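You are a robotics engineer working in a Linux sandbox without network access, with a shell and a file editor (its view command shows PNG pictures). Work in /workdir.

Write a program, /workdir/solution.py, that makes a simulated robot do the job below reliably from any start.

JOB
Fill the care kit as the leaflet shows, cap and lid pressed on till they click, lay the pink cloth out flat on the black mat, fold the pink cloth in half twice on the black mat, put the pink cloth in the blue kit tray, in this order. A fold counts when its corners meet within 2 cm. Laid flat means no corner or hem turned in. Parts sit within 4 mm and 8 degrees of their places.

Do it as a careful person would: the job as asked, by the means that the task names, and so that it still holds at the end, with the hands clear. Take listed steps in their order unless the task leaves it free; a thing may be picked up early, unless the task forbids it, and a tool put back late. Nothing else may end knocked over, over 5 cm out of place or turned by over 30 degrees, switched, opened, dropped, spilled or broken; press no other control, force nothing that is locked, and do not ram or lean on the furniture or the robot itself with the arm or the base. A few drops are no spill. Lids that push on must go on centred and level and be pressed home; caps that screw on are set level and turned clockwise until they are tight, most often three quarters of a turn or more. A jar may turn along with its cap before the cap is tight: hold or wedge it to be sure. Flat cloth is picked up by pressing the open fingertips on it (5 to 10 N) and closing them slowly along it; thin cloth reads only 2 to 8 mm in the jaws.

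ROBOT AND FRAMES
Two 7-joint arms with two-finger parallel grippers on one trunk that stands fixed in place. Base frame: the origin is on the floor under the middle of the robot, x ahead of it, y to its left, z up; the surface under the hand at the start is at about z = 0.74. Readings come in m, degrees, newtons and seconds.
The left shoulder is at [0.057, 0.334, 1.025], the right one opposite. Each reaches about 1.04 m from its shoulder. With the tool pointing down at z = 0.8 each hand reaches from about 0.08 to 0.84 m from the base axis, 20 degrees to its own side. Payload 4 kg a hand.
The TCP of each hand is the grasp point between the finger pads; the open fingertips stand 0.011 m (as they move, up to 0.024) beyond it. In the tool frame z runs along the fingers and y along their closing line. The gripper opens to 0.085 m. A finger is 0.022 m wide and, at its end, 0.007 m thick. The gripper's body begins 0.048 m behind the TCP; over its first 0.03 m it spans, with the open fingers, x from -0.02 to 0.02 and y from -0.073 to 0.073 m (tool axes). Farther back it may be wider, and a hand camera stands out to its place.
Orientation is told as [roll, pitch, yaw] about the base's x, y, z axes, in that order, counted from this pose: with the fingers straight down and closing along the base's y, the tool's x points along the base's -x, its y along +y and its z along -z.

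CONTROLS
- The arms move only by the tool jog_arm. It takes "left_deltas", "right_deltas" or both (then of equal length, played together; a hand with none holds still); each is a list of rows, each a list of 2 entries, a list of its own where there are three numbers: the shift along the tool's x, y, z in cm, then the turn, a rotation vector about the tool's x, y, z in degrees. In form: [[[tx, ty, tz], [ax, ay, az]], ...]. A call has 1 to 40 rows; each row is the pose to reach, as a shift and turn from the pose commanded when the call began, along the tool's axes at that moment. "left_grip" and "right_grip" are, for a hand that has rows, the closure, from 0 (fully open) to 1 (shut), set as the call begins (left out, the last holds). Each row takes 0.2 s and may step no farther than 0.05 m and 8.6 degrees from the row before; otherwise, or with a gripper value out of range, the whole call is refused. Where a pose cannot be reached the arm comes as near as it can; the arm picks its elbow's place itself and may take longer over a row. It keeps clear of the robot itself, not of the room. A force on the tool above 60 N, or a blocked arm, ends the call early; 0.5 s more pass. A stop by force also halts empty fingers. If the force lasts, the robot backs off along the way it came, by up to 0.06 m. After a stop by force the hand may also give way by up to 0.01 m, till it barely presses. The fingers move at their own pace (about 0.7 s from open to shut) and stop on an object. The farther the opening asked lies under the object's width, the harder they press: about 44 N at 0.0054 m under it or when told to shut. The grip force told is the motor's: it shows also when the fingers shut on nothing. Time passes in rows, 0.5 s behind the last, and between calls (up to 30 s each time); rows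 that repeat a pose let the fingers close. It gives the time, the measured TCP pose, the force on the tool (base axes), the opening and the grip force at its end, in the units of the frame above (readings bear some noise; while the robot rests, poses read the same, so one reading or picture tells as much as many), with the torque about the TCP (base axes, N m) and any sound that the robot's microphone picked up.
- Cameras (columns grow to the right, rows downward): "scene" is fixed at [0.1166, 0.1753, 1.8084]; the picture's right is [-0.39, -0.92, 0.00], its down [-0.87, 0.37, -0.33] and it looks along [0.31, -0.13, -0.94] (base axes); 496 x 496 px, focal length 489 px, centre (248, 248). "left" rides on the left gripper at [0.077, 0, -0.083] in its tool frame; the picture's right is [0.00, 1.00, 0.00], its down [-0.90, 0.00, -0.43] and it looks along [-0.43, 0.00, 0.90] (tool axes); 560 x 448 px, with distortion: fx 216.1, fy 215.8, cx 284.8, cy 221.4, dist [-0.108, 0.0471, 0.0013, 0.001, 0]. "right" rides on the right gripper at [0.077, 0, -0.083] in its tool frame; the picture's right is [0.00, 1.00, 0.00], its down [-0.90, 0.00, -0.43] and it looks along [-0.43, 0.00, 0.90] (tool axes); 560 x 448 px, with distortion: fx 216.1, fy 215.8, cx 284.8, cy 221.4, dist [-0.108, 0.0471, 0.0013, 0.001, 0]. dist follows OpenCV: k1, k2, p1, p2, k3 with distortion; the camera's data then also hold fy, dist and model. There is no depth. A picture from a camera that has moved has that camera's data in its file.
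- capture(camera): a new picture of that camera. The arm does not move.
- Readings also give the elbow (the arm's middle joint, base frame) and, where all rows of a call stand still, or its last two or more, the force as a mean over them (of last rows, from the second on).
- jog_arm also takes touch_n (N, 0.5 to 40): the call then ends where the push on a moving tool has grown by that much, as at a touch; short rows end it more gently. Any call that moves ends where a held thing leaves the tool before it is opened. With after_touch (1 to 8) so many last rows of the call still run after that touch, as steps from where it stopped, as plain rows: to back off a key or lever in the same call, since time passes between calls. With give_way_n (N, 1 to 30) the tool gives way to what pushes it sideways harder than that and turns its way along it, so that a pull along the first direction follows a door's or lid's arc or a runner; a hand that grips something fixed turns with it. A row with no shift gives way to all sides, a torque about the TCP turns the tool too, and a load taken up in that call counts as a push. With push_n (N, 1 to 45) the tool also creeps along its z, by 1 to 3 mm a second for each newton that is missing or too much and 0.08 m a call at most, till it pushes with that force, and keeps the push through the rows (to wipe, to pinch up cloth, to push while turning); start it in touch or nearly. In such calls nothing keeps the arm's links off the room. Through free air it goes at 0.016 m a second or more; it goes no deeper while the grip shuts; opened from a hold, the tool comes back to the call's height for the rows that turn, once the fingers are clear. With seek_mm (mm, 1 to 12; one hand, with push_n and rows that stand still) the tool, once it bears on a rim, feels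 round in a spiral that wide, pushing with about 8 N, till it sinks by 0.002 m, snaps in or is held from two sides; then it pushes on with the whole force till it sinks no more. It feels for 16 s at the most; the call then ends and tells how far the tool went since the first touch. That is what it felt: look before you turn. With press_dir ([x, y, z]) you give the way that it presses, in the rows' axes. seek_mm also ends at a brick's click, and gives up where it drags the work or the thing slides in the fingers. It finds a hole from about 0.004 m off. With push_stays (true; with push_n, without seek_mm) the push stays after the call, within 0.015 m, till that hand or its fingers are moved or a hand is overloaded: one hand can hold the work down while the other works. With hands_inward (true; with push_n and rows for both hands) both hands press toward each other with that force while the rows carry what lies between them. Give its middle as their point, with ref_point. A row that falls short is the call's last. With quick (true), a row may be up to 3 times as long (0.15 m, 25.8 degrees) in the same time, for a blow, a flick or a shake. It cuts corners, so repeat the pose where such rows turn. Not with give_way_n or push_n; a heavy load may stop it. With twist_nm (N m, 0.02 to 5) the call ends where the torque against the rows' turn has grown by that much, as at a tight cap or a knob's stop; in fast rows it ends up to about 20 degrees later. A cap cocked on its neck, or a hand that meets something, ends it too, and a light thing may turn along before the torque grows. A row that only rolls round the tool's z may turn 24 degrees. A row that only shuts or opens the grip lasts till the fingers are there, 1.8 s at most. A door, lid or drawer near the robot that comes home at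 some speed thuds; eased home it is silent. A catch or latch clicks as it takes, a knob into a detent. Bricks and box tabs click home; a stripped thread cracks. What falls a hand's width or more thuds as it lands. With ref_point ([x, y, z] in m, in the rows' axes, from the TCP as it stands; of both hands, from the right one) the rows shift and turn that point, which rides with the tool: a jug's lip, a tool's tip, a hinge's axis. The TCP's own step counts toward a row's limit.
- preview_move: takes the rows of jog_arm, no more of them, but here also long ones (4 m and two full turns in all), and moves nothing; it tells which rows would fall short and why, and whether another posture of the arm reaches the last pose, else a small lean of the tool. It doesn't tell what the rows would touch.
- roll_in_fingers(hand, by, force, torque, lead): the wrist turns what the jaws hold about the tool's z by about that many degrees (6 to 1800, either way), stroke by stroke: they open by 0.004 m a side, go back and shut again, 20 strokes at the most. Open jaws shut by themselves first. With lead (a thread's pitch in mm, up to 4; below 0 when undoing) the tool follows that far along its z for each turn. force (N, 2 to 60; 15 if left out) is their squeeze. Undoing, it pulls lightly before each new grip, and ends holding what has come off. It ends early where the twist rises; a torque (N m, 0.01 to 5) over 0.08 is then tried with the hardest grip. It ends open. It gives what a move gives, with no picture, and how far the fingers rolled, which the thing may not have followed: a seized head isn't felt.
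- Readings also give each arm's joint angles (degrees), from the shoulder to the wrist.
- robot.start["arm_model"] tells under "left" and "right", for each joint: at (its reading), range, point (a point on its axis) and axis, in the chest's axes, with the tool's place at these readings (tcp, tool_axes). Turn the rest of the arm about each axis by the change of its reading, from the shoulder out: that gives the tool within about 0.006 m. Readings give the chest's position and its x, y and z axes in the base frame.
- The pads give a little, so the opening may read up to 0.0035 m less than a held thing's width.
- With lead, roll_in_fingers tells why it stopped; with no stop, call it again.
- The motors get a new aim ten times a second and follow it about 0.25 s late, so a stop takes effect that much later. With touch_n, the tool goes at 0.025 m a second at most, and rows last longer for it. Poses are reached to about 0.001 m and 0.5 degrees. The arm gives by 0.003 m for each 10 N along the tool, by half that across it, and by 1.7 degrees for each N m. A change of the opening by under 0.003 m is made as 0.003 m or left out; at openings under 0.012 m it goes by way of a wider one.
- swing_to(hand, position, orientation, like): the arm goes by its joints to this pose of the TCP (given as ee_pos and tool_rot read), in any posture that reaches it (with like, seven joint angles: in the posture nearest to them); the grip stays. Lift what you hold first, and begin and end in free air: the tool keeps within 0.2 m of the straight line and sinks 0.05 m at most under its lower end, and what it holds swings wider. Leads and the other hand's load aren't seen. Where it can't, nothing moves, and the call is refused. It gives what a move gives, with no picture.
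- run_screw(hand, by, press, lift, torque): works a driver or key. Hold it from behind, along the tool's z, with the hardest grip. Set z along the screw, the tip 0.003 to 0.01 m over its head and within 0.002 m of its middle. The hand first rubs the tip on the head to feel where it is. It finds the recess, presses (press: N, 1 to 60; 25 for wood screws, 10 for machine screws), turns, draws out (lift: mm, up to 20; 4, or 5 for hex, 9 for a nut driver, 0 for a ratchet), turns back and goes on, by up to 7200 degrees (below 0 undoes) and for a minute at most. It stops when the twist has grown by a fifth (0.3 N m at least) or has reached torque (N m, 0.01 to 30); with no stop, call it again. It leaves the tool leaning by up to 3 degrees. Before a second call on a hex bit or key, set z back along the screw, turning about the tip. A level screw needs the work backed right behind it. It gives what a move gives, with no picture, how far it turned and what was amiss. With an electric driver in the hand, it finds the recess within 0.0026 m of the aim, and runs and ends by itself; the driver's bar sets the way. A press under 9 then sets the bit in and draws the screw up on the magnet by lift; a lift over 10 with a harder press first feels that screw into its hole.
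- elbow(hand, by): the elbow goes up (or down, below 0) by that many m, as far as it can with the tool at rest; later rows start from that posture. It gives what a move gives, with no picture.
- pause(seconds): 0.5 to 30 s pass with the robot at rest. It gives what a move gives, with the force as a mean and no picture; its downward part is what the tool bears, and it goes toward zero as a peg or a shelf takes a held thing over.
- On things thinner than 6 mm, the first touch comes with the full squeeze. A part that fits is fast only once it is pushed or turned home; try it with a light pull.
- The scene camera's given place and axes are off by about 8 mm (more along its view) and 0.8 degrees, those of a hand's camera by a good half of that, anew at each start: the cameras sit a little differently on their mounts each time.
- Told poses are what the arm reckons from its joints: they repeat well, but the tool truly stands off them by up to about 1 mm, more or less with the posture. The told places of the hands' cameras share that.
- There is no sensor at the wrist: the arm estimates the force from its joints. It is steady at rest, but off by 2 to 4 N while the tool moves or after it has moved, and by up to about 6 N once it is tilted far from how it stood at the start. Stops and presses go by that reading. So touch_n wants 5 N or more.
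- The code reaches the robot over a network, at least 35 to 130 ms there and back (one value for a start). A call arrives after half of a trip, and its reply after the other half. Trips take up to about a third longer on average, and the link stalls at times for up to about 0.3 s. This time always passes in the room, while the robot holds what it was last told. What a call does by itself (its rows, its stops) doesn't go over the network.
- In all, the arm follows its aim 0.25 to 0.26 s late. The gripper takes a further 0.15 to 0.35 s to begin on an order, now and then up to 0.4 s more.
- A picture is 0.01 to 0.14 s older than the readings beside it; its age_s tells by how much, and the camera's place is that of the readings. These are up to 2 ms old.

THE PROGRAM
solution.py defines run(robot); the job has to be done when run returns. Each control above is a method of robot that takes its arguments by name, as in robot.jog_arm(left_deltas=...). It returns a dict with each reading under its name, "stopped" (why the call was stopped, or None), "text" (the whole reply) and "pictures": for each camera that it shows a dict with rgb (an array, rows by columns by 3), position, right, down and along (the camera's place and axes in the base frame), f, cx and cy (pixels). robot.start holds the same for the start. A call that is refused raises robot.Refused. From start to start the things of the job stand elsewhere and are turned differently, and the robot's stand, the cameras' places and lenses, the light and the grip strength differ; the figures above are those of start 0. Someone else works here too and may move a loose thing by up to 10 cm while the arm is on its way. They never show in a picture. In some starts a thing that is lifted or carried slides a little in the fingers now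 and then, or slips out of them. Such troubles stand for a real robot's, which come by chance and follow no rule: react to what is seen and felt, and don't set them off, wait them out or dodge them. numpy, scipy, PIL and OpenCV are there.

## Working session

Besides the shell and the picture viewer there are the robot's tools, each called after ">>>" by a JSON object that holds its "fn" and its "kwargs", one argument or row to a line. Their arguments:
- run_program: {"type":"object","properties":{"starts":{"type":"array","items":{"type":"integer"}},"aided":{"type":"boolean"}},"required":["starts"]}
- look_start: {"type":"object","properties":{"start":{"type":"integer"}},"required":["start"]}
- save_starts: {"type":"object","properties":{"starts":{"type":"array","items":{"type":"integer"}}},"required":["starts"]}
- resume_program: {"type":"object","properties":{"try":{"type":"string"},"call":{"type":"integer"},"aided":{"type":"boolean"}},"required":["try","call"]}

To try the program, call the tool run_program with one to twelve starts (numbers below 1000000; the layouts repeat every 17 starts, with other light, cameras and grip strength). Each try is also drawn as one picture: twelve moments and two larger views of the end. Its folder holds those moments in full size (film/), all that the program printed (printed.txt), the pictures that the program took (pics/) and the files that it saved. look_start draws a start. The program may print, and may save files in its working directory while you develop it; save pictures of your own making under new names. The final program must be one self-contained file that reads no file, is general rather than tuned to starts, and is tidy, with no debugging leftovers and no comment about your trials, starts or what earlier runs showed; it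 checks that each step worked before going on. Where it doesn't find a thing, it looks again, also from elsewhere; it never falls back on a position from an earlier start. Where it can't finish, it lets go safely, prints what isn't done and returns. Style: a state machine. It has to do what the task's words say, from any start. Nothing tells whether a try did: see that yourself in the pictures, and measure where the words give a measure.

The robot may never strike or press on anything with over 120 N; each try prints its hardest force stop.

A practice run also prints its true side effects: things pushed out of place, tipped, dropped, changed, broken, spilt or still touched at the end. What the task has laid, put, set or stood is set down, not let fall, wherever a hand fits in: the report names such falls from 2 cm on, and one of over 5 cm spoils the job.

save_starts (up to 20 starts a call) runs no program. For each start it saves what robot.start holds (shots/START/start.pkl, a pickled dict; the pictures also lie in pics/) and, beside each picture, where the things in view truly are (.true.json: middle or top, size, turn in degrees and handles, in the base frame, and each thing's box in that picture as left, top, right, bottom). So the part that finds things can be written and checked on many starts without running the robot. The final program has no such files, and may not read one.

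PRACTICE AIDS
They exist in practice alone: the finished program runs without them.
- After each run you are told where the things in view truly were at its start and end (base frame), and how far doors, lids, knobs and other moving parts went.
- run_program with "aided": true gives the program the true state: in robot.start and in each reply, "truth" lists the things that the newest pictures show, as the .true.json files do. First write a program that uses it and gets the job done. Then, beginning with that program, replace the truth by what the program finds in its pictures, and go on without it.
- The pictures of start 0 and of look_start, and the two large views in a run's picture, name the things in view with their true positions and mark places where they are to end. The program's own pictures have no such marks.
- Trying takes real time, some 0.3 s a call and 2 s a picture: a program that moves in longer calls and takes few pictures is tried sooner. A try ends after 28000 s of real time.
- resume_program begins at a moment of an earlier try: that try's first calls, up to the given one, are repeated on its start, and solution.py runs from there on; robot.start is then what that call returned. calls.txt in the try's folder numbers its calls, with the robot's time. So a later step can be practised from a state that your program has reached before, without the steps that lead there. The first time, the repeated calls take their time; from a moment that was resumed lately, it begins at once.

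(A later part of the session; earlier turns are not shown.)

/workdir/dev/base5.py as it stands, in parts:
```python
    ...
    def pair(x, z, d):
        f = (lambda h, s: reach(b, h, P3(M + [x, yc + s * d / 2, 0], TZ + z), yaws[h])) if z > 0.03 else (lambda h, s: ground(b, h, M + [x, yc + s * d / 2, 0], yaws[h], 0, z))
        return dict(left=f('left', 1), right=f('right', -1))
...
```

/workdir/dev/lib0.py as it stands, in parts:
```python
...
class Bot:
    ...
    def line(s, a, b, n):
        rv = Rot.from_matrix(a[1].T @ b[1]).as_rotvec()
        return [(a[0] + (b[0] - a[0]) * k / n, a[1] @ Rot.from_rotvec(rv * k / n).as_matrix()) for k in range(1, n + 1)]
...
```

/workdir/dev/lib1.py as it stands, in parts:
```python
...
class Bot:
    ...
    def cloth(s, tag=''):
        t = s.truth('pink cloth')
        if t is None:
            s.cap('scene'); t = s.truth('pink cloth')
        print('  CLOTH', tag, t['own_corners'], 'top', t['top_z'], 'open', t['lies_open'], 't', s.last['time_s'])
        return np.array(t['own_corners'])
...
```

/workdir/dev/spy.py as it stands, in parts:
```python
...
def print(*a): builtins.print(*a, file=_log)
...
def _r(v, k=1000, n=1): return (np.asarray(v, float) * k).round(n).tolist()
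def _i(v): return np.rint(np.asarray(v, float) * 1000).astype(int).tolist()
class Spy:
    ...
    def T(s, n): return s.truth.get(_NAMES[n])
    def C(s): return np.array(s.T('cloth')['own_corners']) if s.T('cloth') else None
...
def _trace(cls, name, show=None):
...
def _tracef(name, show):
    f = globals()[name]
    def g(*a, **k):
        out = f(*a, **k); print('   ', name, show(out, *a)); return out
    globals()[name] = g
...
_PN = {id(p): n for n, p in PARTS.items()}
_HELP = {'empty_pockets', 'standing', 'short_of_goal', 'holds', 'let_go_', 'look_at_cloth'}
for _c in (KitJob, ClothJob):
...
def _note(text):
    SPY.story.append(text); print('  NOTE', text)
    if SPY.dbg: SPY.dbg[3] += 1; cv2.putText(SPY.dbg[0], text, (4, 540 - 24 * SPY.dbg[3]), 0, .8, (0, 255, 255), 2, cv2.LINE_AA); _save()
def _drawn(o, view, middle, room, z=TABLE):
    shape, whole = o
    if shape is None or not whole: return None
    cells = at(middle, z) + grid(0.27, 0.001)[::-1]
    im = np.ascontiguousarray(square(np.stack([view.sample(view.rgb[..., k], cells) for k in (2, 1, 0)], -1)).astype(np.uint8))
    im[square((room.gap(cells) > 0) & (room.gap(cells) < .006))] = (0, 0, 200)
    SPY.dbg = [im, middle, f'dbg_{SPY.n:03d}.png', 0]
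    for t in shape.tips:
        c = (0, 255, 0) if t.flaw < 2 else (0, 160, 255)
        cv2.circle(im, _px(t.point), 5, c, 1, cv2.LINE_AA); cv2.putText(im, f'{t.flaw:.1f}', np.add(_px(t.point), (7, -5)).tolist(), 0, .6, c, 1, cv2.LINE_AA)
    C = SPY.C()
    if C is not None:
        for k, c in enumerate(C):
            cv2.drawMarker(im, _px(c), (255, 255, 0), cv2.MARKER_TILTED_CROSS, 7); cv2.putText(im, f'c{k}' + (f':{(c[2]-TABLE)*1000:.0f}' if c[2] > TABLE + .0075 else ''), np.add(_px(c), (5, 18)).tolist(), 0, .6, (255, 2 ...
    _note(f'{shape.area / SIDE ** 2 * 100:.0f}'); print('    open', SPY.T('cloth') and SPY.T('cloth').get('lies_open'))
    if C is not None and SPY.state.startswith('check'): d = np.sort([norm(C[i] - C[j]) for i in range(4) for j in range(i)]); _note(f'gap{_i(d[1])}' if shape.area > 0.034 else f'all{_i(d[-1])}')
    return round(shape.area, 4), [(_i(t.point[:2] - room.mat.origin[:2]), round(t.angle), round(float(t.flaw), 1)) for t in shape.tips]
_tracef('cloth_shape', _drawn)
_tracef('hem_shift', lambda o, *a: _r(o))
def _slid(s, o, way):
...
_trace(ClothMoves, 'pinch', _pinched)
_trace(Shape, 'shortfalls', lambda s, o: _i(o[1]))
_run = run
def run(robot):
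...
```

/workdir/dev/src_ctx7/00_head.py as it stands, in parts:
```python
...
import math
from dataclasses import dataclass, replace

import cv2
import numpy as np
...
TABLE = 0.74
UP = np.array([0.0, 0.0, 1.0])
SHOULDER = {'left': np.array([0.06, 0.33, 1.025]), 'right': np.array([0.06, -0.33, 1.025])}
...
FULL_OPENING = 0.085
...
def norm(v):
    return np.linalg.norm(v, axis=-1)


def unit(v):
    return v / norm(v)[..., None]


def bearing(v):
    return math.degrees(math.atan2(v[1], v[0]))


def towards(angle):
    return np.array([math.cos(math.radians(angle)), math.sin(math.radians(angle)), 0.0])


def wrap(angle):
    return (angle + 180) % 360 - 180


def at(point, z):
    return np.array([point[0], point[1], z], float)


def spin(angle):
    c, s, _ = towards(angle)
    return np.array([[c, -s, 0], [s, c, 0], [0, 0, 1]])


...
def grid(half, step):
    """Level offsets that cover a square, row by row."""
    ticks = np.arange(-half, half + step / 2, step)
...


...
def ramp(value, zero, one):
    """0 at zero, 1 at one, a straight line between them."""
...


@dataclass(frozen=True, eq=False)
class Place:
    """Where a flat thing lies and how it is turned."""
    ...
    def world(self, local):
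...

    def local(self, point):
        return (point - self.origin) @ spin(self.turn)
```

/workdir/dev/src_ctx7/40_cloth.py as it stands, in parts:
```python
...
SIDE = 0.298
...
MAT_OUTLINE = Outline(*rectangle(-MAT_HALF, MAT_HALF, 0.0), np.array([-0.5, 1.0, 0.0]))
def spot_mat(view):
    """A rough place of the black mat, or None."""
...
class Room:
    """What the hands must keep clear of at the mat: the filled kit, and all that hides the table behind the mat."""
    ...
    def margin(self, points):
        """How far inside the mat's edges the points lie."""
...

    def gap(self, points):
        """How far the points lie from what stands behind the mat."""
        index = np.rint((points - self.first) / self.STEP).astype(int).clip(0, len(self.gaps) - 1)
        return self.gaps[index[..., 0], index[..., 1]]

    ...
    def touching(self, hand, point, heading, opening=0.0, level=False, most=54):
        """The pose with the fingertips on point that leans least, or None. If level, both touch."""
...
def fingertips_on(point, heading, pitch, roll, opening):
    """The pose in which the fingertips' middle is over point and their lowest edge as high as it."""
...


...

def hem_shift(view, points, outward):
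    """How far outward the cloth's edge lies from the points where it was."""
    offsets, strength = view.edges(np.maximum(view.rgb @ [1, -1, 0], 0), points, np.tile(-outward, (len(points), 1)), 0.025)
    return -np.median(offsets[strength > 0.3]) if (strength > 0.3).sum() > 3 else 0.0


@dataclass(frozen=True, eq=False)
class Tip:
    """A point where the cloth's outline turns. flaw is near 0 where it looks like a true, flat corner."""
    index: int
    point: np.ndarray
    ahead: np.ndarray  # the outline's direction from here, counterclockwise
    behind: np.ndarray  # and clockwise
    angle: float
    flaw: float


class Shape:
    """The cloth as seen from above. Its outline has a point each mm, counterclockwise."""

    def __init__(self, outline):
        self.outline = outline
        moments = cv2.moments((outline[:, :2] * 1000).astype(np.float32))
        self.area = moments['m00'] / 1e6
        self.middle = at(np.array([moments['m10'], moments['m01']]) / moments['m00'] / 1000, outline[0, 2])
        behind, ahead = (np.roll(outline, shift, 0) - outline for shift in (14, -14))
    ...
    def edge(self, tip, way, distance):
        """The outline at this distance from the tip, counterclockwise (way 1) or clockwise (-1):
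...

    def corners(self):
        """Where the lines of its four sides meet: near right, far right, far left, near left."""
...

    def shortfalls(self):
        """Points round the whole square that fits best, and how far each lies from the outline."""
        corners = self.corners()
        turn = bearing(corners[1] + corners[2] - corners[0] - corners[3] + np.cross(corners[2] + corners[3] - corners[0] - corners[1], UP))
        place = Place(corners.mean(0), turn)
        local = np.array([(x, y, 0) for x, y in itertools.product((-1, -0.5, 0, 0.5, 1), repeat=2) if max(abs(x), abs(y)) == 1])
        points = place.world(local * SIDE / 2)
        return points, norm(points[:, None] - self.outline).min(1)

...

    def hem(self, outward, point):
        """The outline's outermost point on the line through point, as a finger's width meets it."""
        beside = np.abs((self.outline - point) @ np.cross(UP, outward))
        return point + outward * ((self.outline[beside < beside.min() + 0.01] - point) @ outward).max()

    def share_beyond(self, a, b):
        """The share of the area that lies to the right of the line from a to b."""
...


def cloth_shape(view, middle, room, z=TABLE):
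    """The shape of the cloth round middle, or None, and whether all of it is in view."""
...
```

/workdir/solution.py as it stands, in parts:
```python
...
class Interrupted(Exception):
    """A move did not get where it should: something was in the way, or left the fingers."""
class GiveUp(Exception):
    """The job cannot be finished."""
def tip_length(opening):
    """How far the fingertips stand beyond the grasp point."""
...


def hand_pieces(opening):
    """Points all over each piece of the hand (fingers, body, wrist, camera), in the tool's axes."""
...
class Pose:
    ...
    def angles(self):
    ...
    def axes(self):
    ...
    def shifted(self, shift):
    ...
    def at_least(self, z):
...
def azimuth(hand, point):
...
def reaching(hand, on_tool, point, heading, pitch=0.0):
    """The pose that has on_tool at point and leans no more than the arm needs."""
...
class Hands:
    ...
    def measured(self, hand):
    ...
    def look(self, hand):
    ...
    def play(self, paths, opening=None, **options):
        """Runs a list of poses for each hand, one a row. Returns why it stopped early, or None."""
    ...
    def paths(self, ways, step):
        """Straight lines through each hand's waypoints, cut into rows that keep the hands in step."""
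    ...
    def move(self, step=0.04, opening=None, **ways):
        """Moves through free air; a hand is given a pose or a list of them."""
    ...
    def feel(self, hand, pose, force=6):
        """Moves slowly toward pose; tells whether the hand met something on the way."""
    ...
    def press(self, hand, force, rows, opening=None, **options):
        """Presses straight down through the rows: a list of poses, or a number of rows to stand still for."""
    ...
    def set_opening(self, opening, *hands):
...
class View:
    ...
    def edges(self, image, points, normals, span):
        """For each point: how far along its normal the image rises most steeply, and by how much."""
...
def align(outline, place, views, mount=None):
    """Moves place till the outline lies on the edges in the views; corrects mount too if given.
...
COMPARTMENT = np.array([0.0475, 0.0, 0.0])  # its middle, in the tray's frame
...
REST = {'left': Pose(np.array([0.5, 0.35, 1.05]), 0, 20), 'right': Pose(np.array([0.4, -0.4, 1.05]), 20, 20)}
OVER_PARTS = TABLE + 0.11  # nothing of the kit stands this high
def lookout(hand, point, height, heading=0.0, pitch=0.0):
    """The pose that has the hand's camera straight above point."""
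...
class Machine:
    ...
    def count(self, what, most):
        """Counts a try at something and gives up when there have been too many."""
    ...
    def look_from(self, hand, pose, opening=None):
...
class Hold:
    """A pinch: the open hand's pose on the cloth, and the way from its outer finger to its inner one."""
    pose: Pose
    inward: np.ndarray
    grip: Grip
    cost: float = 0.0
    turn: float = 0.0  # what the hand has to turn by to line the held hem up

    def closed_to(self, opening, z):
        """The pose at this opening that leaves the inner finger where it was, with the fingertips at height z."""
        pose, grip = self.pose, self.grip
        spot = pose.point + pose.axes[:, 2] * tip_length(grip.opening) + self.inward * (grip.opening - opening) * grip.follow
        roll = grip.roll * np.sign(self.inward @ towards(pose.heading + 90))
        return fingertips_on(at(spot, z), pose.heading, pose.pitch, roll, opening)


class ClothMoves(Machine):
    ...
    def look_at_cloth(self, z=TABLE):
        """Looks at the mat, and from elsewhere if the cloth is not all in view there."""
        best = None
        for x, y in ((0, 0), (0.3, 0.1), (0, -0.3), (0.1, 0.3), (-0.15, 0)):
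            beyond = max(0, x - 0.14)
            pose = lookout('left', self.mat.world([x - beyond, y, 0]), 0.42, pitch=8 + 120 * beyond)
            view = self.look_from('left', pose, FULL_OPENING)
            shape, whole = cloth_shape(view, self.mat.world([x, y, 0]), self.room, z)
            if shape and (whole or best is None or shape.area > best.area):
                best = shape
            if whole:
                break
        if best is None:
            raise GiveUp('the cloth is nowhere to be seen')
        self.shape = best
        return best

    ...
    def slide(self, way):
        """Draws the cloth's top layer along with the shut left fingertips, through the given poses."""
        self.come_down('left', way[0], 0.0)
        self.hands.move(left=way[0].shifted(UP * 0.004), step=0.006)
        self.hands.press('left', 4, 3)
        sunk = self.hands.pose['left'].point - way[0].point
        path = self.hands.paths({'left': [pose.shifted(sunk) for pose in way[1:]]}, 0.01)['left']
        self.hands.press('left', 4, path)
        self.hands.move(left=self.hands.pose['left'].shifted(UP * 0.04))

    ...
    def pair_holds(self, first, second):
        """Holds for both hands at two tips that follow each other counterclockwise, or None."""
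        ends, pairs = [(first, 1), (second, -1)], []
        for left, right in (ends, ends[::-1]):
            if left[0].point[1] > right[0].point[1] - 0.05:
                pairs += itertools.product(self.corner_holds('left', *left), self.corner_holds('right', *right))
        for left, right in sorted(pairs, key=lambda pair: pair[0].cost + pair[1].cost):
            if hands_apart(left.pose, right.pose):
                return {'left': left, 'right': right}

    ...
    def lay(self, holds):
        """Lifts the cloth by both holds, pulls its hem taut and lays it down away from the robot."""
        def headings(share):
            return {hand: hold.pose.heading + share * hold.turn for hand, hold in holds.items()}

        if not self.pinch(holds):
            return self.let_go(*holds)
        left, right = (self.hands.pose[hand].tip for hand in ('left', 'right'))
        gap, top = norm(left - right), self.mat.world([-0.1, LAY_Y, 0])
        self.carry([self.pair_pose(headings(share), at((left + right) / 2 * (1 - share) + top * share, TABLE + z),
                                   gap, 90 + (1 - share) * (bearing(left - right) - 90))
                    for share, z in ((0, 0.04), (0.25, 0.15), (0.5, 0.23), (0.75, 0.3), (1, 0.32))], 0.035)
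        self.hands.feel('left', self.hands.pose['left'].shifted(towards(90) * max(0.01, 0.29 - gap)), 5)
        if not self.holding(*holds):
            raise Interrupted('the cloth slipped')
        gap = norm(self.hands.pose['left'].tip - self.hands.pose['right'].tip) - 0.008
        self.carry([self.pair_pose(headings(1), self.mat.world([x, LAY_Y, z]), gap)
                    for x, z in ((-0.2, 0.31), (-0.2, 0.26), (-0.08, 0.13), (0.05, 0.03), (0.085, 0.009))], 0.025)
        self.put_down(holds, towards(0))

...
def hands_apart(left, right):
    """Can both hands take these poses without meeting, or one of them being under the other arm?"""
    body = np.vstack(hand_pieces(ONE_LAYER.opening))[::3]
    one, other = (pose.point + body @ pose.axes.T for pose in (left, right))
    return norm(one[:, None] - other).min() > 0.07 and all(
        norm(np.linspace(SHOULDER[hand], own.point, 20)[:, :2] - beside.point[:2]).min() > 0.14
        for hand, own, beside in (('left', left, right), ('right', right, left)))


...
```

```bash
cd /workdir; python3 - <<'EOF'
import re
s=open('src/40_cloth.py').read()
a=s.index('    def shortfalls(self):'); b=s.index('    def hem(self, outward, point):')
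s=s[:a]+'''    @cached_property
    def whole(self):
        """The place of the whole square whose sides follow most of the outline."""
        def flush(values):
            low, high = values.min() + SIDE / 2, values.max() - SIDE / 2
            middles = (low, high) if low - high > 0.012 else [(low + high) / 2]
            return max((np.exp(-((np.abs(values - middle) - SIDE / 2) / 0.005) ** 2).sum(), middle) for middle in middles)

        def fit(turn):
            (one, x), (other, y) = (flush(values) for values in (self.outline @ spin(turn)).T[:2])
            return one + other, Place(spin(turn) @ [x, y, self.middle[2]], turn)

        return max(map(fit, np.arange(-45, 45, 0.5)), key=lambda option: option[0])[1]

    def shortfalls(self):
        """Points round the whole square, and the way from the outline to each."""
        rim = self.whole.world([point for point in grid(SIDE / 2, SIDE / 4) if np.abs(point).max() > 0.4 * SIDE])
        return rim, rim - self.outline[norm(rim[:, None] - self.outline).argmin(1)]

    def is_flat(self):
        return self.area > 0.96 * SIDE ** 2 and norm(self.shortfalls()[1]).max() < 0.01

    def is_rectangle(self, width, length):
        """Is this the shape of layers of that size whose edges lie on each other?"""
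        sides = sorted(cv2.minAreaRect(self.outline[:, :2].astype(np.float32))[1])
        return np.abs(np.subtract(sides, (width, length))).max() < 0.018 and self.area > 0.84 * width * length

    def dragged(self, start, ends, points):
        """Where the points get to and how far the cloth turns, as it trails behind start going to each of the ends."""
        arm, axis, shifts = norm(start - self.middle), unit(start - self.middle), ends - start
        off = np.arctan2(np.cross(axis, shifts)[:, 2], shifts @ axis)
        turns = off - 2 * np.arctan(np.tan(off / 2) * np.exp(-norm(shifts) / (arm + self.area / 6 / arm)))
        spins = Rotation.from_rotvec(turns[:, None] * UP).as_matrix()
        return ends[:, None] + np.einsum('kij,pj->kpi', spins, points - start), np.degrees(turns)

'''+s[b:]
a=s.index('def hem_shift('); b=s.index('@dataclass(frozen=True, eq=False)\nclass Tip')
s=s[:a]+'''def hem_shift(view, points, outward):
    """How far outward the cloth's edge lies from the points where it was, or None if it is not near them."""
    offsets, strength = view.edges(np.maximum(view.rgb @ [1, -1, 0], 0), points, np.tile(-outward, (len(points), 1)), 0.012)
    return -np.median(offsets[strength > 0.3]) if (strength > 0.3).mean() > 0.5 else None


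'''+s[b:]
s=s.replace('''    def gap(self, points):''','''    def on_table(self, points, margin):
        """Do the points lie this far inside the table's edges and the tray's side?"""
        x, y, _ = np.moveaxis(self.mat.local(points), -1, 0)
        return np.minimum.reduce([x + 0.225, 0.27 - y, y + 0.225]) > margin

    def gap(self, points):''')
open('src/40_cloth.py','w').write(s)
s=open('src/00_head.py').read()
s=s.replace('from dataclasses import dataclass, replace\n','from dataclasses import dataclass, replace\nfrom functools import cached_property\n')
open('src/00_head.py','w').write(s)
EOF
cat > src/60_clothmoves.py <<'EOF'


@dataclass(frozen=True)
class Grip:
    """A way to pinch cloth: the open fingertips press on it and gather a ridge as they close."""
    opening: float
    outside: float  # how far beyond the given point the outer finger starts
    roll: float  # lowers the outer finger to the mat while the inner one stands on the cloth
    follow: float  # 0.5 keeps the inner finger in its place while they close, 0 their middle


RIDGE = Grip(0.042, 0.021, 0.0, 0.0)  # astride a line to fold along
HEM = Grip(0.044, 0.003, 0.5, 0.5)
FOLDED_EDGE = Grip(0.048, 0.005, 4.5, 0.5)
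FINGERTIPS = np.array([0, 0, tip_length(0)])


@dataclass(frozen=True, eq=False)
class Hold:
    """A pinch: the open hand's pose on the cloth, and the way from its outer finger to its inner one."""
    pose: Pose
    inward: np.ndarray
    grip: Grip
    cost: float = 0.0
    turn: float = 0.0  # what the hand has to turn by to line the held hem up

    def closed_to(self, opening, z):
        """The pose for this opening, with the fingertips at height z."""
        pose, grip = self.pose, self.grip
        spot = pose.point + pose.axes[:, 2] * tip_length(grip.opening) + self.inward * (grip.opening - opening) * grip.follow
        roll = grip.roll * np.sign(self.inward @ towards(pose.heading + 90))
        return fingertips_on(at(spot, z), pose.heading, pose.pitch, roll, opening)


def astride(point, heading, pitch):
    """The hold that gathers a ridge along heading, with the fingertips' rear edge on point."""
    spot = at(point + towards(heading) * 0.011 * towards(pitch)[0], TABLE)
    return Hold(fingertips_on(spot, heading, pitch, 0, RIDGE.opening), towards(heading + 90), RIDGE)


def hands_apart(left, right):
    """Can both hands take these poses without meeting, or one of them being under the other arm?"""
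    body = np.vstack(hand_pieces(HEM.opening))[::3]
    one, other = (pose.point + body @ pose.axes.T for pose in (left, right))
    return norm(one[:, None] - other).min() > 0.07 and all(
        norm(np.linspace(SHOULDER[hand], own.point, 20)[:, :2] - beside.point[:2]).min() > 0.14
        for hand, own, beside in (('left', left, right), ('right', right, left)))


class ClothMoves(Machine):
    """What the hands can do with cloth. The left hand does the looking and the dragging."""

    def __init__(self, hands):
        super().__init__(hands)
        self.mat = self.room = self.shape = None

    def look_at_cloth(self, z=TABLE):
        """Looks at the mat, and from elsewhere if the cloth is not all in view there."""
        best = None
        for x, y in ((0, 0), (0.1, 0.12), (0.3, 0.1), (0, -0.3), (0.1, 0.3), (-0.15, 0)):
            beyond = max(0, x - 0.14)
            pose = lookout('left', self.mat.world([x - beyond, y, 0]), 0.42, pitch=8 + 120 * beyond)
            view = self.look_from('left', pose, FULL_OPENING)
            shape, whole = cloth_shape(view, self.mat.world([x, y, 0]), self.room, z)
            if shape and (whole or best is None or shape.area > best.area):
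                best = shape
            if whole:
                break
        if best is None:
            raise GiveUp('the cloth is nowhere to be seen')
        self.shape = best
        return best

    def hover(self, hand, pose, opening):
        """Brings the hand over the cloth, a hand's width short of pose."""
        now, above = self.hands.pose[hand], pose.shifted(UP * 0.02 - pose.axes[:, 2] * 0.05)
        high = reaching(hand, np.zeros(3), above.at_least(OVER_PARTS + 0.04).point, pose.heading, pose.pitch)
        self.hands.move(**{hand: [high if now.point[2] > OVER_PARTS else now, above]}, opening=opening)

    # ---- dragging

    def sliding_way(self, start, end):
        """Poses that take the left fingertips from start to end, or None."""
        points = np.linspace(at(start, TABLE), at(end, TABLE), 2 + int(norm(end - start) / 0.1))
        ahead, ways = azimuth('left', points.mean(0)), []
        for turn in (0, 45, -45, 90, -90):
            way = [self.room.touching('left', point, ahead + turn) for point in points]
            if all(way):
                ways.append((max(norm(pose.angles[1:]) for pose in way) + abs(turn) / 5, way))
                if ways[-1][0] < 20:
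                    break
        return min(ways, key=lambda option: option[0])[1] if ways else None

    def slide(self, way):
        """Draws the cloth's top layer along with the shut left fingertips, through the given poses."""
        self.hover('left', way[0], 0.0)
        self.hands.move(left=[way[0].shifted(UP * 0.016), way[0].shifted(UP * 0.004)], step=0.012)
        self.hands.press('left', 4, 3)
        sunk = self.hands.pose['left'].point - way[0].point
        self.hands.press('left', 4, self.hands.paths({'left': [pose.shifted(sunk) for pose in way[1:]]}, 0.01)['left'])
        self.hands.move(left=self.hands.pose['left'].shifted(UP * 0.04))

    # ---- pinching

    def holds_at(self, hand, point, inward, grip, slacks=(0,)):
        """The pinches that the hand can make at point, closing along inward or turned from it by one of the slacks."""
        for flip, slack in itertools.product((90, -90), slacks):
            closing = spin(slack) @ inward
            spot = at(point + closing * (grip.opening / 2 - grip.outside - 0.011 * abs(towards(slack)[1])), TABLE)
            ahead = azimuth(hand, spot)
            heading = ahead + wrap(bearing(closing) + flip - ahead)
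            pose = self.room.touching(hand, spot, heading, grip.opening, level=True, most=45)
            if pose:
                yield Hold(pose, closing, grip, abs(slack) / 15 + (pose.pitch / 30) ** 2 + abs(heading - ahead) / 200)

    def best_hold(self, hand, point, inward, grip):
        return min(self.holds_at(hand, point, inward, grip), key=lambda hold: hold.cost, default=None)

    def approach(self, holds):
        for hand, hold in holds.items():
            self.hover(hand, hold.pose, hold.grip.opening)

    def pinch(self, holds):
        """Presses the hovering fingertips down and closes them step by step. Tells whether all hands hold cloth."""
        def bear_down(opening, depths, shut=False):
            self.hands.bear_down({hand: [hold.closed_to(opening, levels[hand] - depth) for depth in depths]
                                  for hand, hold in holds.items()}, 0.0 if shut else opening)

        widest = max(hold.grip.opening for hold in holds.values())
        levels = dict.fromkeys(holds, TABLE)
        self.hands.move(**{hand: hold.closed_to(widest, TABLE + 0.016) for hand, hold in holds.items()})
        bear_down(widest, (-0.009, -0.003, 0.002, 0.005, 0.005))
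        for hand, hold in holds.items():
            levels[hand] += self.hands.measured(hand).point[2] - hold.closed_to(widest, TABLE).point[2]
        for opening in np.arange(widest - 0.006, 0.0115, -0.006):
            bear_down(opening, [0.004])
        bear_down(0.004, [0.002] * 3, shut=True)
        bear_down(0.004, [-0.003] * 2, shut=True)
        return self.holding(*holds)

    def holding(self, *hands):
        return all(self.hands.opening(hand) > 0.001 for hand in hands)

    def carry(self, stations, step):
        self.hands.move(**{hand: [station[hand] for station in stations] for hand in stations[0]}, step=step)

    def let_go(self, *hands, wipe=np.zeros(3)):
        """Opens the hands a little, strokes the cloth along wipe and lifts them off; the right one goes to rest."""
        poses = {hand: self.hands.pose[hand] for hand in hands}
        self.hands.play({hand: [pose] * 2 for hand, pose in poses.items()}, 0.03)
        for shift, step in ((wipe, 0.008), (wipe + UP * 0.055, 0.015)):
            self.hands.move(**{hand: pose.shifted(shift) for hand, pose in poses.items()}, step=step)
        if 'right' in hands:
            now = self.hands.pose['right']
            self.hands.move(right=[now.shifted([-0.03, -0.04, 0.09]), REST['right']])

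    # ---- hanging it up and laying it down

    def trail(self, end, onward):
        """Lifts the ridge that both hands hold till the halves hang together, and lays them down behind it.

        The ridge travels onward and comes to rest across that way, with its middle at end.
        """
        def station(middle, height, share=1.0):
            turn = share * wrap(2 * (bearing(poses['left'].tip - poses['right'].tip) - bearing(onward) - 90)) / -2
            return {hand: reaching(hand, FINGERTIPS, at(middle + spin(turn) @ (pose.tip - start) * 0.995, TABLE + height),
                                   pose.heading + turn, pose.pitch) for hand, pose in poses.items()}

        poses = dict(self.hands.pose)
        start = (poses['left'].tip + poses['right'].tip) / 2
        self.carry([station(start, 0.04, 0)], 0.012)
        self.carry([station(start, 0.165, 0), station(end - onward * 0.188, 0.165)], 0.02)
        self.carry([station(end - onward * back, height)
                    for back, height in ((0.168, 0.128), (0.098, 0.07), (0.025, 0.02), (0, 0.006))], 0.015)
        openings = {hand: self.hands.opening(hand) for hand in poses}
        self.let_go(*poses, wipe=onward * 0.025)
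        return openings

    def corner_holds(self, hand, tip, way):
        """The pinches near a tip, on the hem that leads (way) to the other hand."""
        sign = 1 if hand == 'left' else -1
        spots = [azimuth(hand, self.mat.world([x, 0.1 * sign, 0])) for x in (-0.2, 0.12)]
        point, along, stray = self.shape.edge(tip, way, 0.04)
        turn = wrap(-90 * sign - bearing(along))
        for hold in self.holds_at(hand, point, np.cross(UP, along) * way, HEM, (0, 15, -15)):
            if all(abs(hold.pose.heading + turn - spot) < 135 for spot in spots):
                yield replace(hold, turn=turn, cost=hold.cost + 6 * ramp(stray, 0.002, 0.008))

    def pair_holds(self, first, second):
        """Holds for both hands at two tips that follow each other counterclockwise, or None."""
        ends, pairs = [(first, 1), (second, -1)], []
        for left, right in (ends, ends[::-1]):
            if left[0].point[1] > right[0].point[1] - 0.05:
                pairs += itertools.product(self.corner_holds('left', *left), self.corner_holds('right', *right))
        for left, right in sorted(pairs, key=lambda pair: pair[0].cost + pair[1].cost):
            if hands_apart(left.pose, right.pose):
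                return {'left': left, 'right': right}

    def shake_out(self, holds):
        """Lifts the cloth by a hem, pulls that taut and lays the cloth down away from the robot."""
        def station(middle, gap, share=1.0):
            across = towards(90 + (1 - share) * (bearing(left - right) - 90))
            return {hand: reaching(hand, FINGERTIPS, middle + side * gap / 2 * across,
                                   holds[hand].pose.heading + share * holds[hand].turn)
                    for hand, side in (('left', 1), ('right', -1))}

        self.approach(holds)
        if not self.pinch(holds):
            return self.let_go(*holds)
        left, right = (self.hands.pose[hand].tip for hand in ('left', 'right'))
        gap, top = norm(left - right), self.mat.world([-0.1, -0.015, 0])
        self.carry([station(at((left + right) / 2 * (1 - share) + top * share, TABLE + z), gap, share)
                    for share, z in ((0, 0.04), (0.25, 0.15), (0.5, 0.23), (0.75, 0.3), (1, 0.32))], 0.035)
        self.hands.feel('left', self.hands.pose['left'].shifted(towards(90) * max(0.01, 0.29 - gap)), 5)
        if not self.holding(*holds):
            raise Interrupted('the cloth slipped')
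        gap = norm(self.hands.pose['left'].tip - self.hands.pose['right'].tip) - 0.008
        self.carry([station(self.mat.world([x, -0.015, z]), gap)
                    for x, z in ((-0.2, 0.31), (-0.2, 0.26), (-0.08, 0.13), (0.05, 0.03), (0.085, 0.005))], 0.025)
        self.let_go(*holds, wipe=towards(0) * 0.035)
EOF
cat > src/61_clothjob.py <<'EOF'


class ClothJob(ClothMoves):
    """Lays the cloth flat, folds it twice and puts it in the tray."""

    def __init__(self, hands, tray, standing):
        super().__init__(hands)
        self.tray, self.standing = tray, standing
        self.folds = 0
        self.areas = []  # what the cloth covered at each look since it was last lifted
        self.dragged_to = []

    # ---- finding the mat and the cloth

    def begin(self):
        self.hands.move(right=[self.hands.pose['right'].at_least(OVER_PARTS + 0.05), REST['right']])
        return self.calibrate

    def find_mat(self):
        for spot in ((0.48, 0.2), (0.4, 0.05), (0.55, 0.35), (0.6, 0.1)):
            view = self.look_from('left', lookout('left', spot, 0.48, pitch=10))
            self.mat = spot_mat(view)
            if self.mat:
                return view
        raise GiveUp('the mat is nowhere to be seen')

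    def calibrate(self):
        """Finds how the left camera sits on its hand, and what stands behind the mat."""
        self.count('calibrate', 3)
        views = [self.find_mat()]
        ahead = azimuth('left', self.mat.origin)
        for x, y, height, heading, pitch in ((0, 0, 0.26, ahead + 90, 0), (-0.03, 0, 0.26, ahead - 90, 0),
                                             (0, 0, 0.42, 0, 8), (0.08, -0.1, 0.42, 0, 25), (0.12, 0.15, 0.42, 0, 28)):
            views.append(self.look_from('left', lookout('left', self.mat.world([x, y, 0]), height, heading, pitch)))
        self.mat, mount, share = align(MAT_OUTLINE, self.mat, views, self.hands.mounts['left'])
        if share < 0.6:
            return self.calibrate
        self.hands.mounts['left'] = mount
        self.room = Room(self.mat, views, self.tray, self.standing)
        return self.inspect

    def inspect(self):
        """Looks at the cloth and decides what it needs next."""
        self.count('look at the cloth', 60)
        shape = self.look_at_cloth(TABLE + 0.001 * 2 ** self.folds)
        on_mat = self.room.margin(shape.outline).min() > 0.002
        if self.folds == 2 and shape.is_rectangle(SIDE / 2, SIDE / 2):
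            return self.stow
        if self.folds and shape.is_rectangle(SIDE / 2, SIDE):
            return self.fold_twice
        if self.folds:
            self.folds, self.areas = 0, []
        if shape.is_flat():
            return self.fold_once if on_mat and abs(shape.whole.turn) < 15 else self.centre
        self.areas.append(shape.area)
        stalled = len(self.areas) - 1 - np.argmax(np.array(self.areas) > max(self.areas) - 0.001)
        if stalled >= 6:
            return self.lift_and_lay
        if shape.area < 0.052:
            return self.draw_out
        return self.centre if stalled == 3 else self.smooth

    # ---- laying it flat

    def drag(self, options):
        """Makes the cheapest drag that the hand has room for, of options (cost, start, end)."""
        def cost(option):
            return option[0] + 3 * sum(norm(option[1] - end) < 0.03 for end in self.dragged_to[-3:])

        for _, start, end in sorted(options, key=cost):
            way = self.sliding_way(start, end)
            if way:
                self.dragged_to.append(end)
                self.slide(way)
                return self.inspect
        return self.lift_and_lay

    def draw_out(self):
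        """Draws a heap's most corner-like tip over the mat, so that the cloth trails out behind it."""
        shape, options = self.shape, []
        ends = self.mat.world(grid(0.18, 0.02))
        ends = ends[(ends[:, 0] < self.mat.origin[0] + 0.15) & (self.room.margin(ends) > 0.012)]
        for tip in shape.tips:
            way, length = unit(ends - tip.inside + 1e-9), norm(ends - tip.inside)
            outward = unit(unit(tip.point - shape.middle) - 0.5 * tip.inward)
            middles = shape.middle + way * np.maximum(length - 0.1, 0)[:, None]
            cost = (min(tip.flaw, 5) + 5 * (1 - way @ outward) + 4 * ramp(length, 0.14, 0.0)
                    + 25 * norm(middles - self.mat.world([-0.01, -0.02, 0])))
            options.append((cost.min(), tip.inside, ends[cost.argmin()]))
        return self.drag(options)

    def corner_drags(self, unrolling):
        """Outward drags of the corners, rated by where they leave the cloth and by how much they unroll of it.

        What is turned under sticks to the mat, so it rolls out as the rest is drawn away from it.
        """
        shape, options = self.shape, []
        rim, gaps = shape.shortfalls()
        missing = norm(gaps)
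        slants, lengths = np.array(list(itertools.product(range(-40, 41, 10), np.arange(0.03, 0.25, 0.015)))).T
        for tip in shape.tips:
            ends = tip.inside - lengths[:, None] * np.array([spin(slant) @ tip.inward for slant in slants])
            moved, turns = shape.dragged(tip.inside, ends, rim)
            outline, _ = shape.dragged(tip.inside, ends, shape.outline[::20])
            rolled = 0.4 * ((moved - rim) * unit(gaps + 1e-9)).sum(-1)
            rolled = np.minimum(rolled, np.maximum(rolled, 0) * ramp(missing, 0.02, 0.04))
            left = np.maximum(missing + rolled, -0.01) * (missing > 0.009)
            cost = (unrolling * (1000 * left.mean(1) + 500 * left.max(1))
                    + 300 * np.maximum(0.03 - self.room.margin(moved), 0).mean(1)
                    + 300 * (~self.room.on_table(outline, 0) | (self.room.gap(outline) < 0.005)).mean(1)
                    + 0.15 * np.abs(wrap(4 * (shape.whole.turn + turns)) / 4)
                    + 2 * np.clip(tip.flaw - 1.5, 0, 6) + (slants / 35) ** 2)
            cost[~self.room.on_table(ends, 0.018)] = math.inf
            options += [(cost[k], tip.inside, ends[k]) for k in np.argsort(cost)[:6] if cost[k] < math.inf]
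        return options

    def smooth(self):
        return self.drag(self.corner_drags(unrolling=True))

    def centre(self):
        return self.drag(self.corner_drags(unrolling=False))

    def lift_and_lay(self):
        """What dragging does not undo falls open when the cloth hangs by two neighbouring corners."""
        self.count('lift the cloth', 8)
        shape, plans, self.areas = self.shape, [], []
        for first, second in itertools.permutations([tip for tip in shape.tips if tip.angle < 130], 2):
            beyond = shape.share_beyond(first.point, second.point)
            if 0.17 < norm(second.point - first.point) < 0.32 and beyond < 0.3:
                holds = self.pair_holds(first, second)
                if holds:
                    plans.append((min(first.flaw, 5) + min(second.flaw, 5) + 10 * beyond
                                  + sum(hold.cost for hold in holds.values()) / 3, holds))
        if not plans:
            return self.draw_out
        self.shake_out(min(plans, key=lambda plan: plan[0])[1])
        return self.inspect

    # ---- folding it

    def fold_once(self):
        """Both hands lift the cloth by the ends of its middle line. The far half, a trifle longer, ends up below."""
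        near_right, far_right, far_left, near_left = self.shape.corners()
        left, right = (near_left + far_left) / 2, (near_right + far_right) / 2
        across = unit(left - right)
        onward = np.cross(across, UP)
        holds = {'left': self.best_hold('left', left - across * INSET1 - onward * LONGER / 2, onward, RIDGE),
                 'right': self.best_hold('right', right + across * INSET1 - onward * LONGER / 2, onward, RIDGE)}
        if not all(holds.values()):
            return self.centre
        self.approach(holds)
        if self.pinch(holds):
            self.folds = 1
            self.trail(self.mat.world([0.035, -0.02, 0]), self.mat.way(0))
        else:
            self.let_go(*holds)
        return self.inspect

    def fold_twice(self):
        """Lifts the strip by its middle line too. Fingertips only draw the layer that they stand on, so the right
        hand leans back and stands on the lower layer's hem, where that shows from under the upper one."""
        near_right, far_right, far_left, near_left = self.shape.corners()
        along = unit(near_left + far_left - near_right - far_right)
        back = np.cross(along, UP)
        hem, spine = self.shape.hem(-back, (near_right + near_left) / 2), self.shape.hem(back, (far_right + far_left) / 2)
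        holds = {'left': astride(spine - back * 0.025, bearing(back), 0), 'right': astride(hem, bearing(back), 25)}
        self.approach(holds)
        shift = hem_shift(self.hands.look('right'), hem + np.linspace(-0.025, 0.025, 11)[:, None] * along, -back)
        holds['right'] = astride(hem + back * (0.003 - (shift or 0)), bearing(back), 25)
        self.pinch(holds)
        self.folds = 2
        self.trail(self.mat.world([-0.03, -0.12, 0]), self.mat.way(-90))
        return self.inspect

    # ---- putting it in the tray

    def stow(self):
        """Draws the folded cloth by its last fold over the tray's rim, so that its layers never hang free."""
        near_right, far_right, *_ = self.shape.corners()
        inward = np.cross(UP, unit(far_right - near_right))
        end = self.tray.world(COMPARTMENT + [0, -0.045, 0])
        holds = {'right': self.best_hold('right', self.shape.hem(-inward, (near_right + far_right) / 2), inward, FOLDED_EDGE)}
        self.hands.move(left=REST['left'])
        self.approach(holds)
        self.pinch(holds)
        start, heading = self.hands.pose['right'].tip, holds['right'].pose.heading
        way = [at(start - inward * 0.02, TABLE + 0.025), end + [0, 0.19, 0.045], end + [0, 0.03, 0.045], end + UP * 0.018]
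        self.hands.move(right=[reaching('right', FINGERTIPS, point, heading) for point in way], step=0.015)
        self.let_go('right')
        return self.check_stowed

    def check_stowed(self):
        spot = self.tray.world(COMPARTMENT)
        view = self.look_from('left', lookout('left', spot + [0, 0.05, 0], 0.36, pitch=8), FULL_OPENING)
        cloth_shape(view, spot, self.room, TABLE + 0.01)

    def recover(self):
        """Trails what is still held down onto the mat, lets go and clears the hands away."""
        poses = dict(self.hands.pose)
        held = [hand for hand in poses if 0.0003 < self.hands.opening(hand) < 0.012 and poses[hand].tip[2] > TABLE + 0.05]
        if held:
            middle = np.mean([poses[hand].tip for hand in held], 0)
            for x, sink in ((-0.1, 0), (0.05, middle[2] - TABLE - 0.012)):
                shift = [self.mat.origin[0] + x - middle[0], 0, 0]
                self.hands.move(**{hand: reaching(hand, FINGERTIPS, poses[hand].tip + shift - UP * sink, poses[hand].heading)
                                   for hand in held}, step=0.025)
        self.hands.set_opening(0.04, 'left', 'right')
        for hand in ('left', 'right'):
            self.hands.move(**{hand: self.hands.pose[hand].at_least(OVER_PARTS + 0.05)})
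        self.hands.move(right=REST['right'])
        return self.inspect


INSET1 = 0.014
LONGER = 0.008
EOF
python3 - <<'EOF'
s=open('/workdir/src/40_cloth.py').read()
s=s.replace('''    angle: float
    flaw: float
''','''    angle: float
    flaw: float

    @property
    def inward(self):
        return unit(self.ahead + self.behind)

    @property
    def inside(self):
        """Where a fingertip just fits on it."""
        return self.point + 0.016 * self.inward
''')
open('/workdir/src/40_cloth.py','w').write(s)
s=open('/workdir/src/00_head.py').read()
s=s.replace('''        return (point - self.origin) @ spin(self.turn)
''','''        return (point - self.origin) @ spin(self.turn)

    def way(self, angle):
        return towards(self.turn + angle)
''')
open('/workdir/src/00_head.py','w').write(s)
s=open('/workdir/dev/spy.py').read()
s=s.replace("_trace(Shape, 'shortfalls', lambda s, o: _i(o[1]))\n","""_trace(Shape, 'is_flat', lambda s, o: (o, _i(norm(s.shortfalls()[1]).max()), s.whole.turn))
_trace(Shape, 'is_rectangle', lambda s, o, w, l: (o, _i(sorted(cv2.minAreaRect(s.outline[:, :2].astype(np.float32))[1])), round(s.area / w / l, 2)))
def _trailed(s, o, *a):
    SPY.story.append('J' + '/'.join(f'{v * 1000:.1f}' for v in o.values())); return o
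_trace(ClothMoves, 'trail', _trailed)
""")
a=s.index("    if C is not None and SPY.state.startswith('check')"); b=s.index("    return round(shape.area, 4)")
s=s[:a]+"""    folds = getattr(SPY.job, 'folds', 0)
    if C is not None and folds == 1:
        o = np.argsort(-C[:, 1]); L, R = (sorted(k, key=lambda i: -SPY.flat[i, 0]) for k in (o[:2], o[2:]))
        _note('T-B' + ''.join(str(_i((C[k[1]] - C[k[0]])[:2])).replace(' ', '') for k in (L, R)))
    elif C is not None and folds == 2: _note(f'all{_i(norm(C[:, None] - C).max())}')
    elif C is not None: SPY.flat = C
"""+s[b:]
s=s.replace("_HELP = {","_HELP = {'find_mat', ")
s=s.replace("_tracef('hem_shift', lambda o, *a: _r(o))","_tracef('hem_shift', lambda o, *a: o and _r(o))")
open('/workdir/dev/spy.py','w').write(s)
EOF
cat > dev/e30.py <<'EOF'
_inspect0 = ClothJob.inspect
def _inspect(self):
    folds = self.folds; state = _inspect0(self)
    if folds and not self.folds: _note('REJECTED'); return self.fold_twice if folds == 1 else self.stow
    return state
ClothJob.inspect = _inspect
_hs = hem_shift
def hem_shift(view, points, outward):
    cv2.imwrite(f'hem_{SPY.n:03d}.png', view.rgb[..., ::-1]); return _hs(view, points, outward)
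EOF
dev/mk.sh dev/nokit.py dev/e30.py; python3 -c "
import numpy as np
exec(open('solution.py').read().split('# ---- development wrapper')[0]); print(len([p for p in grid(SIDE/2,SIDE/4) if np.abs(p).max()>.4*SIDE]))"
```

```text
16
```

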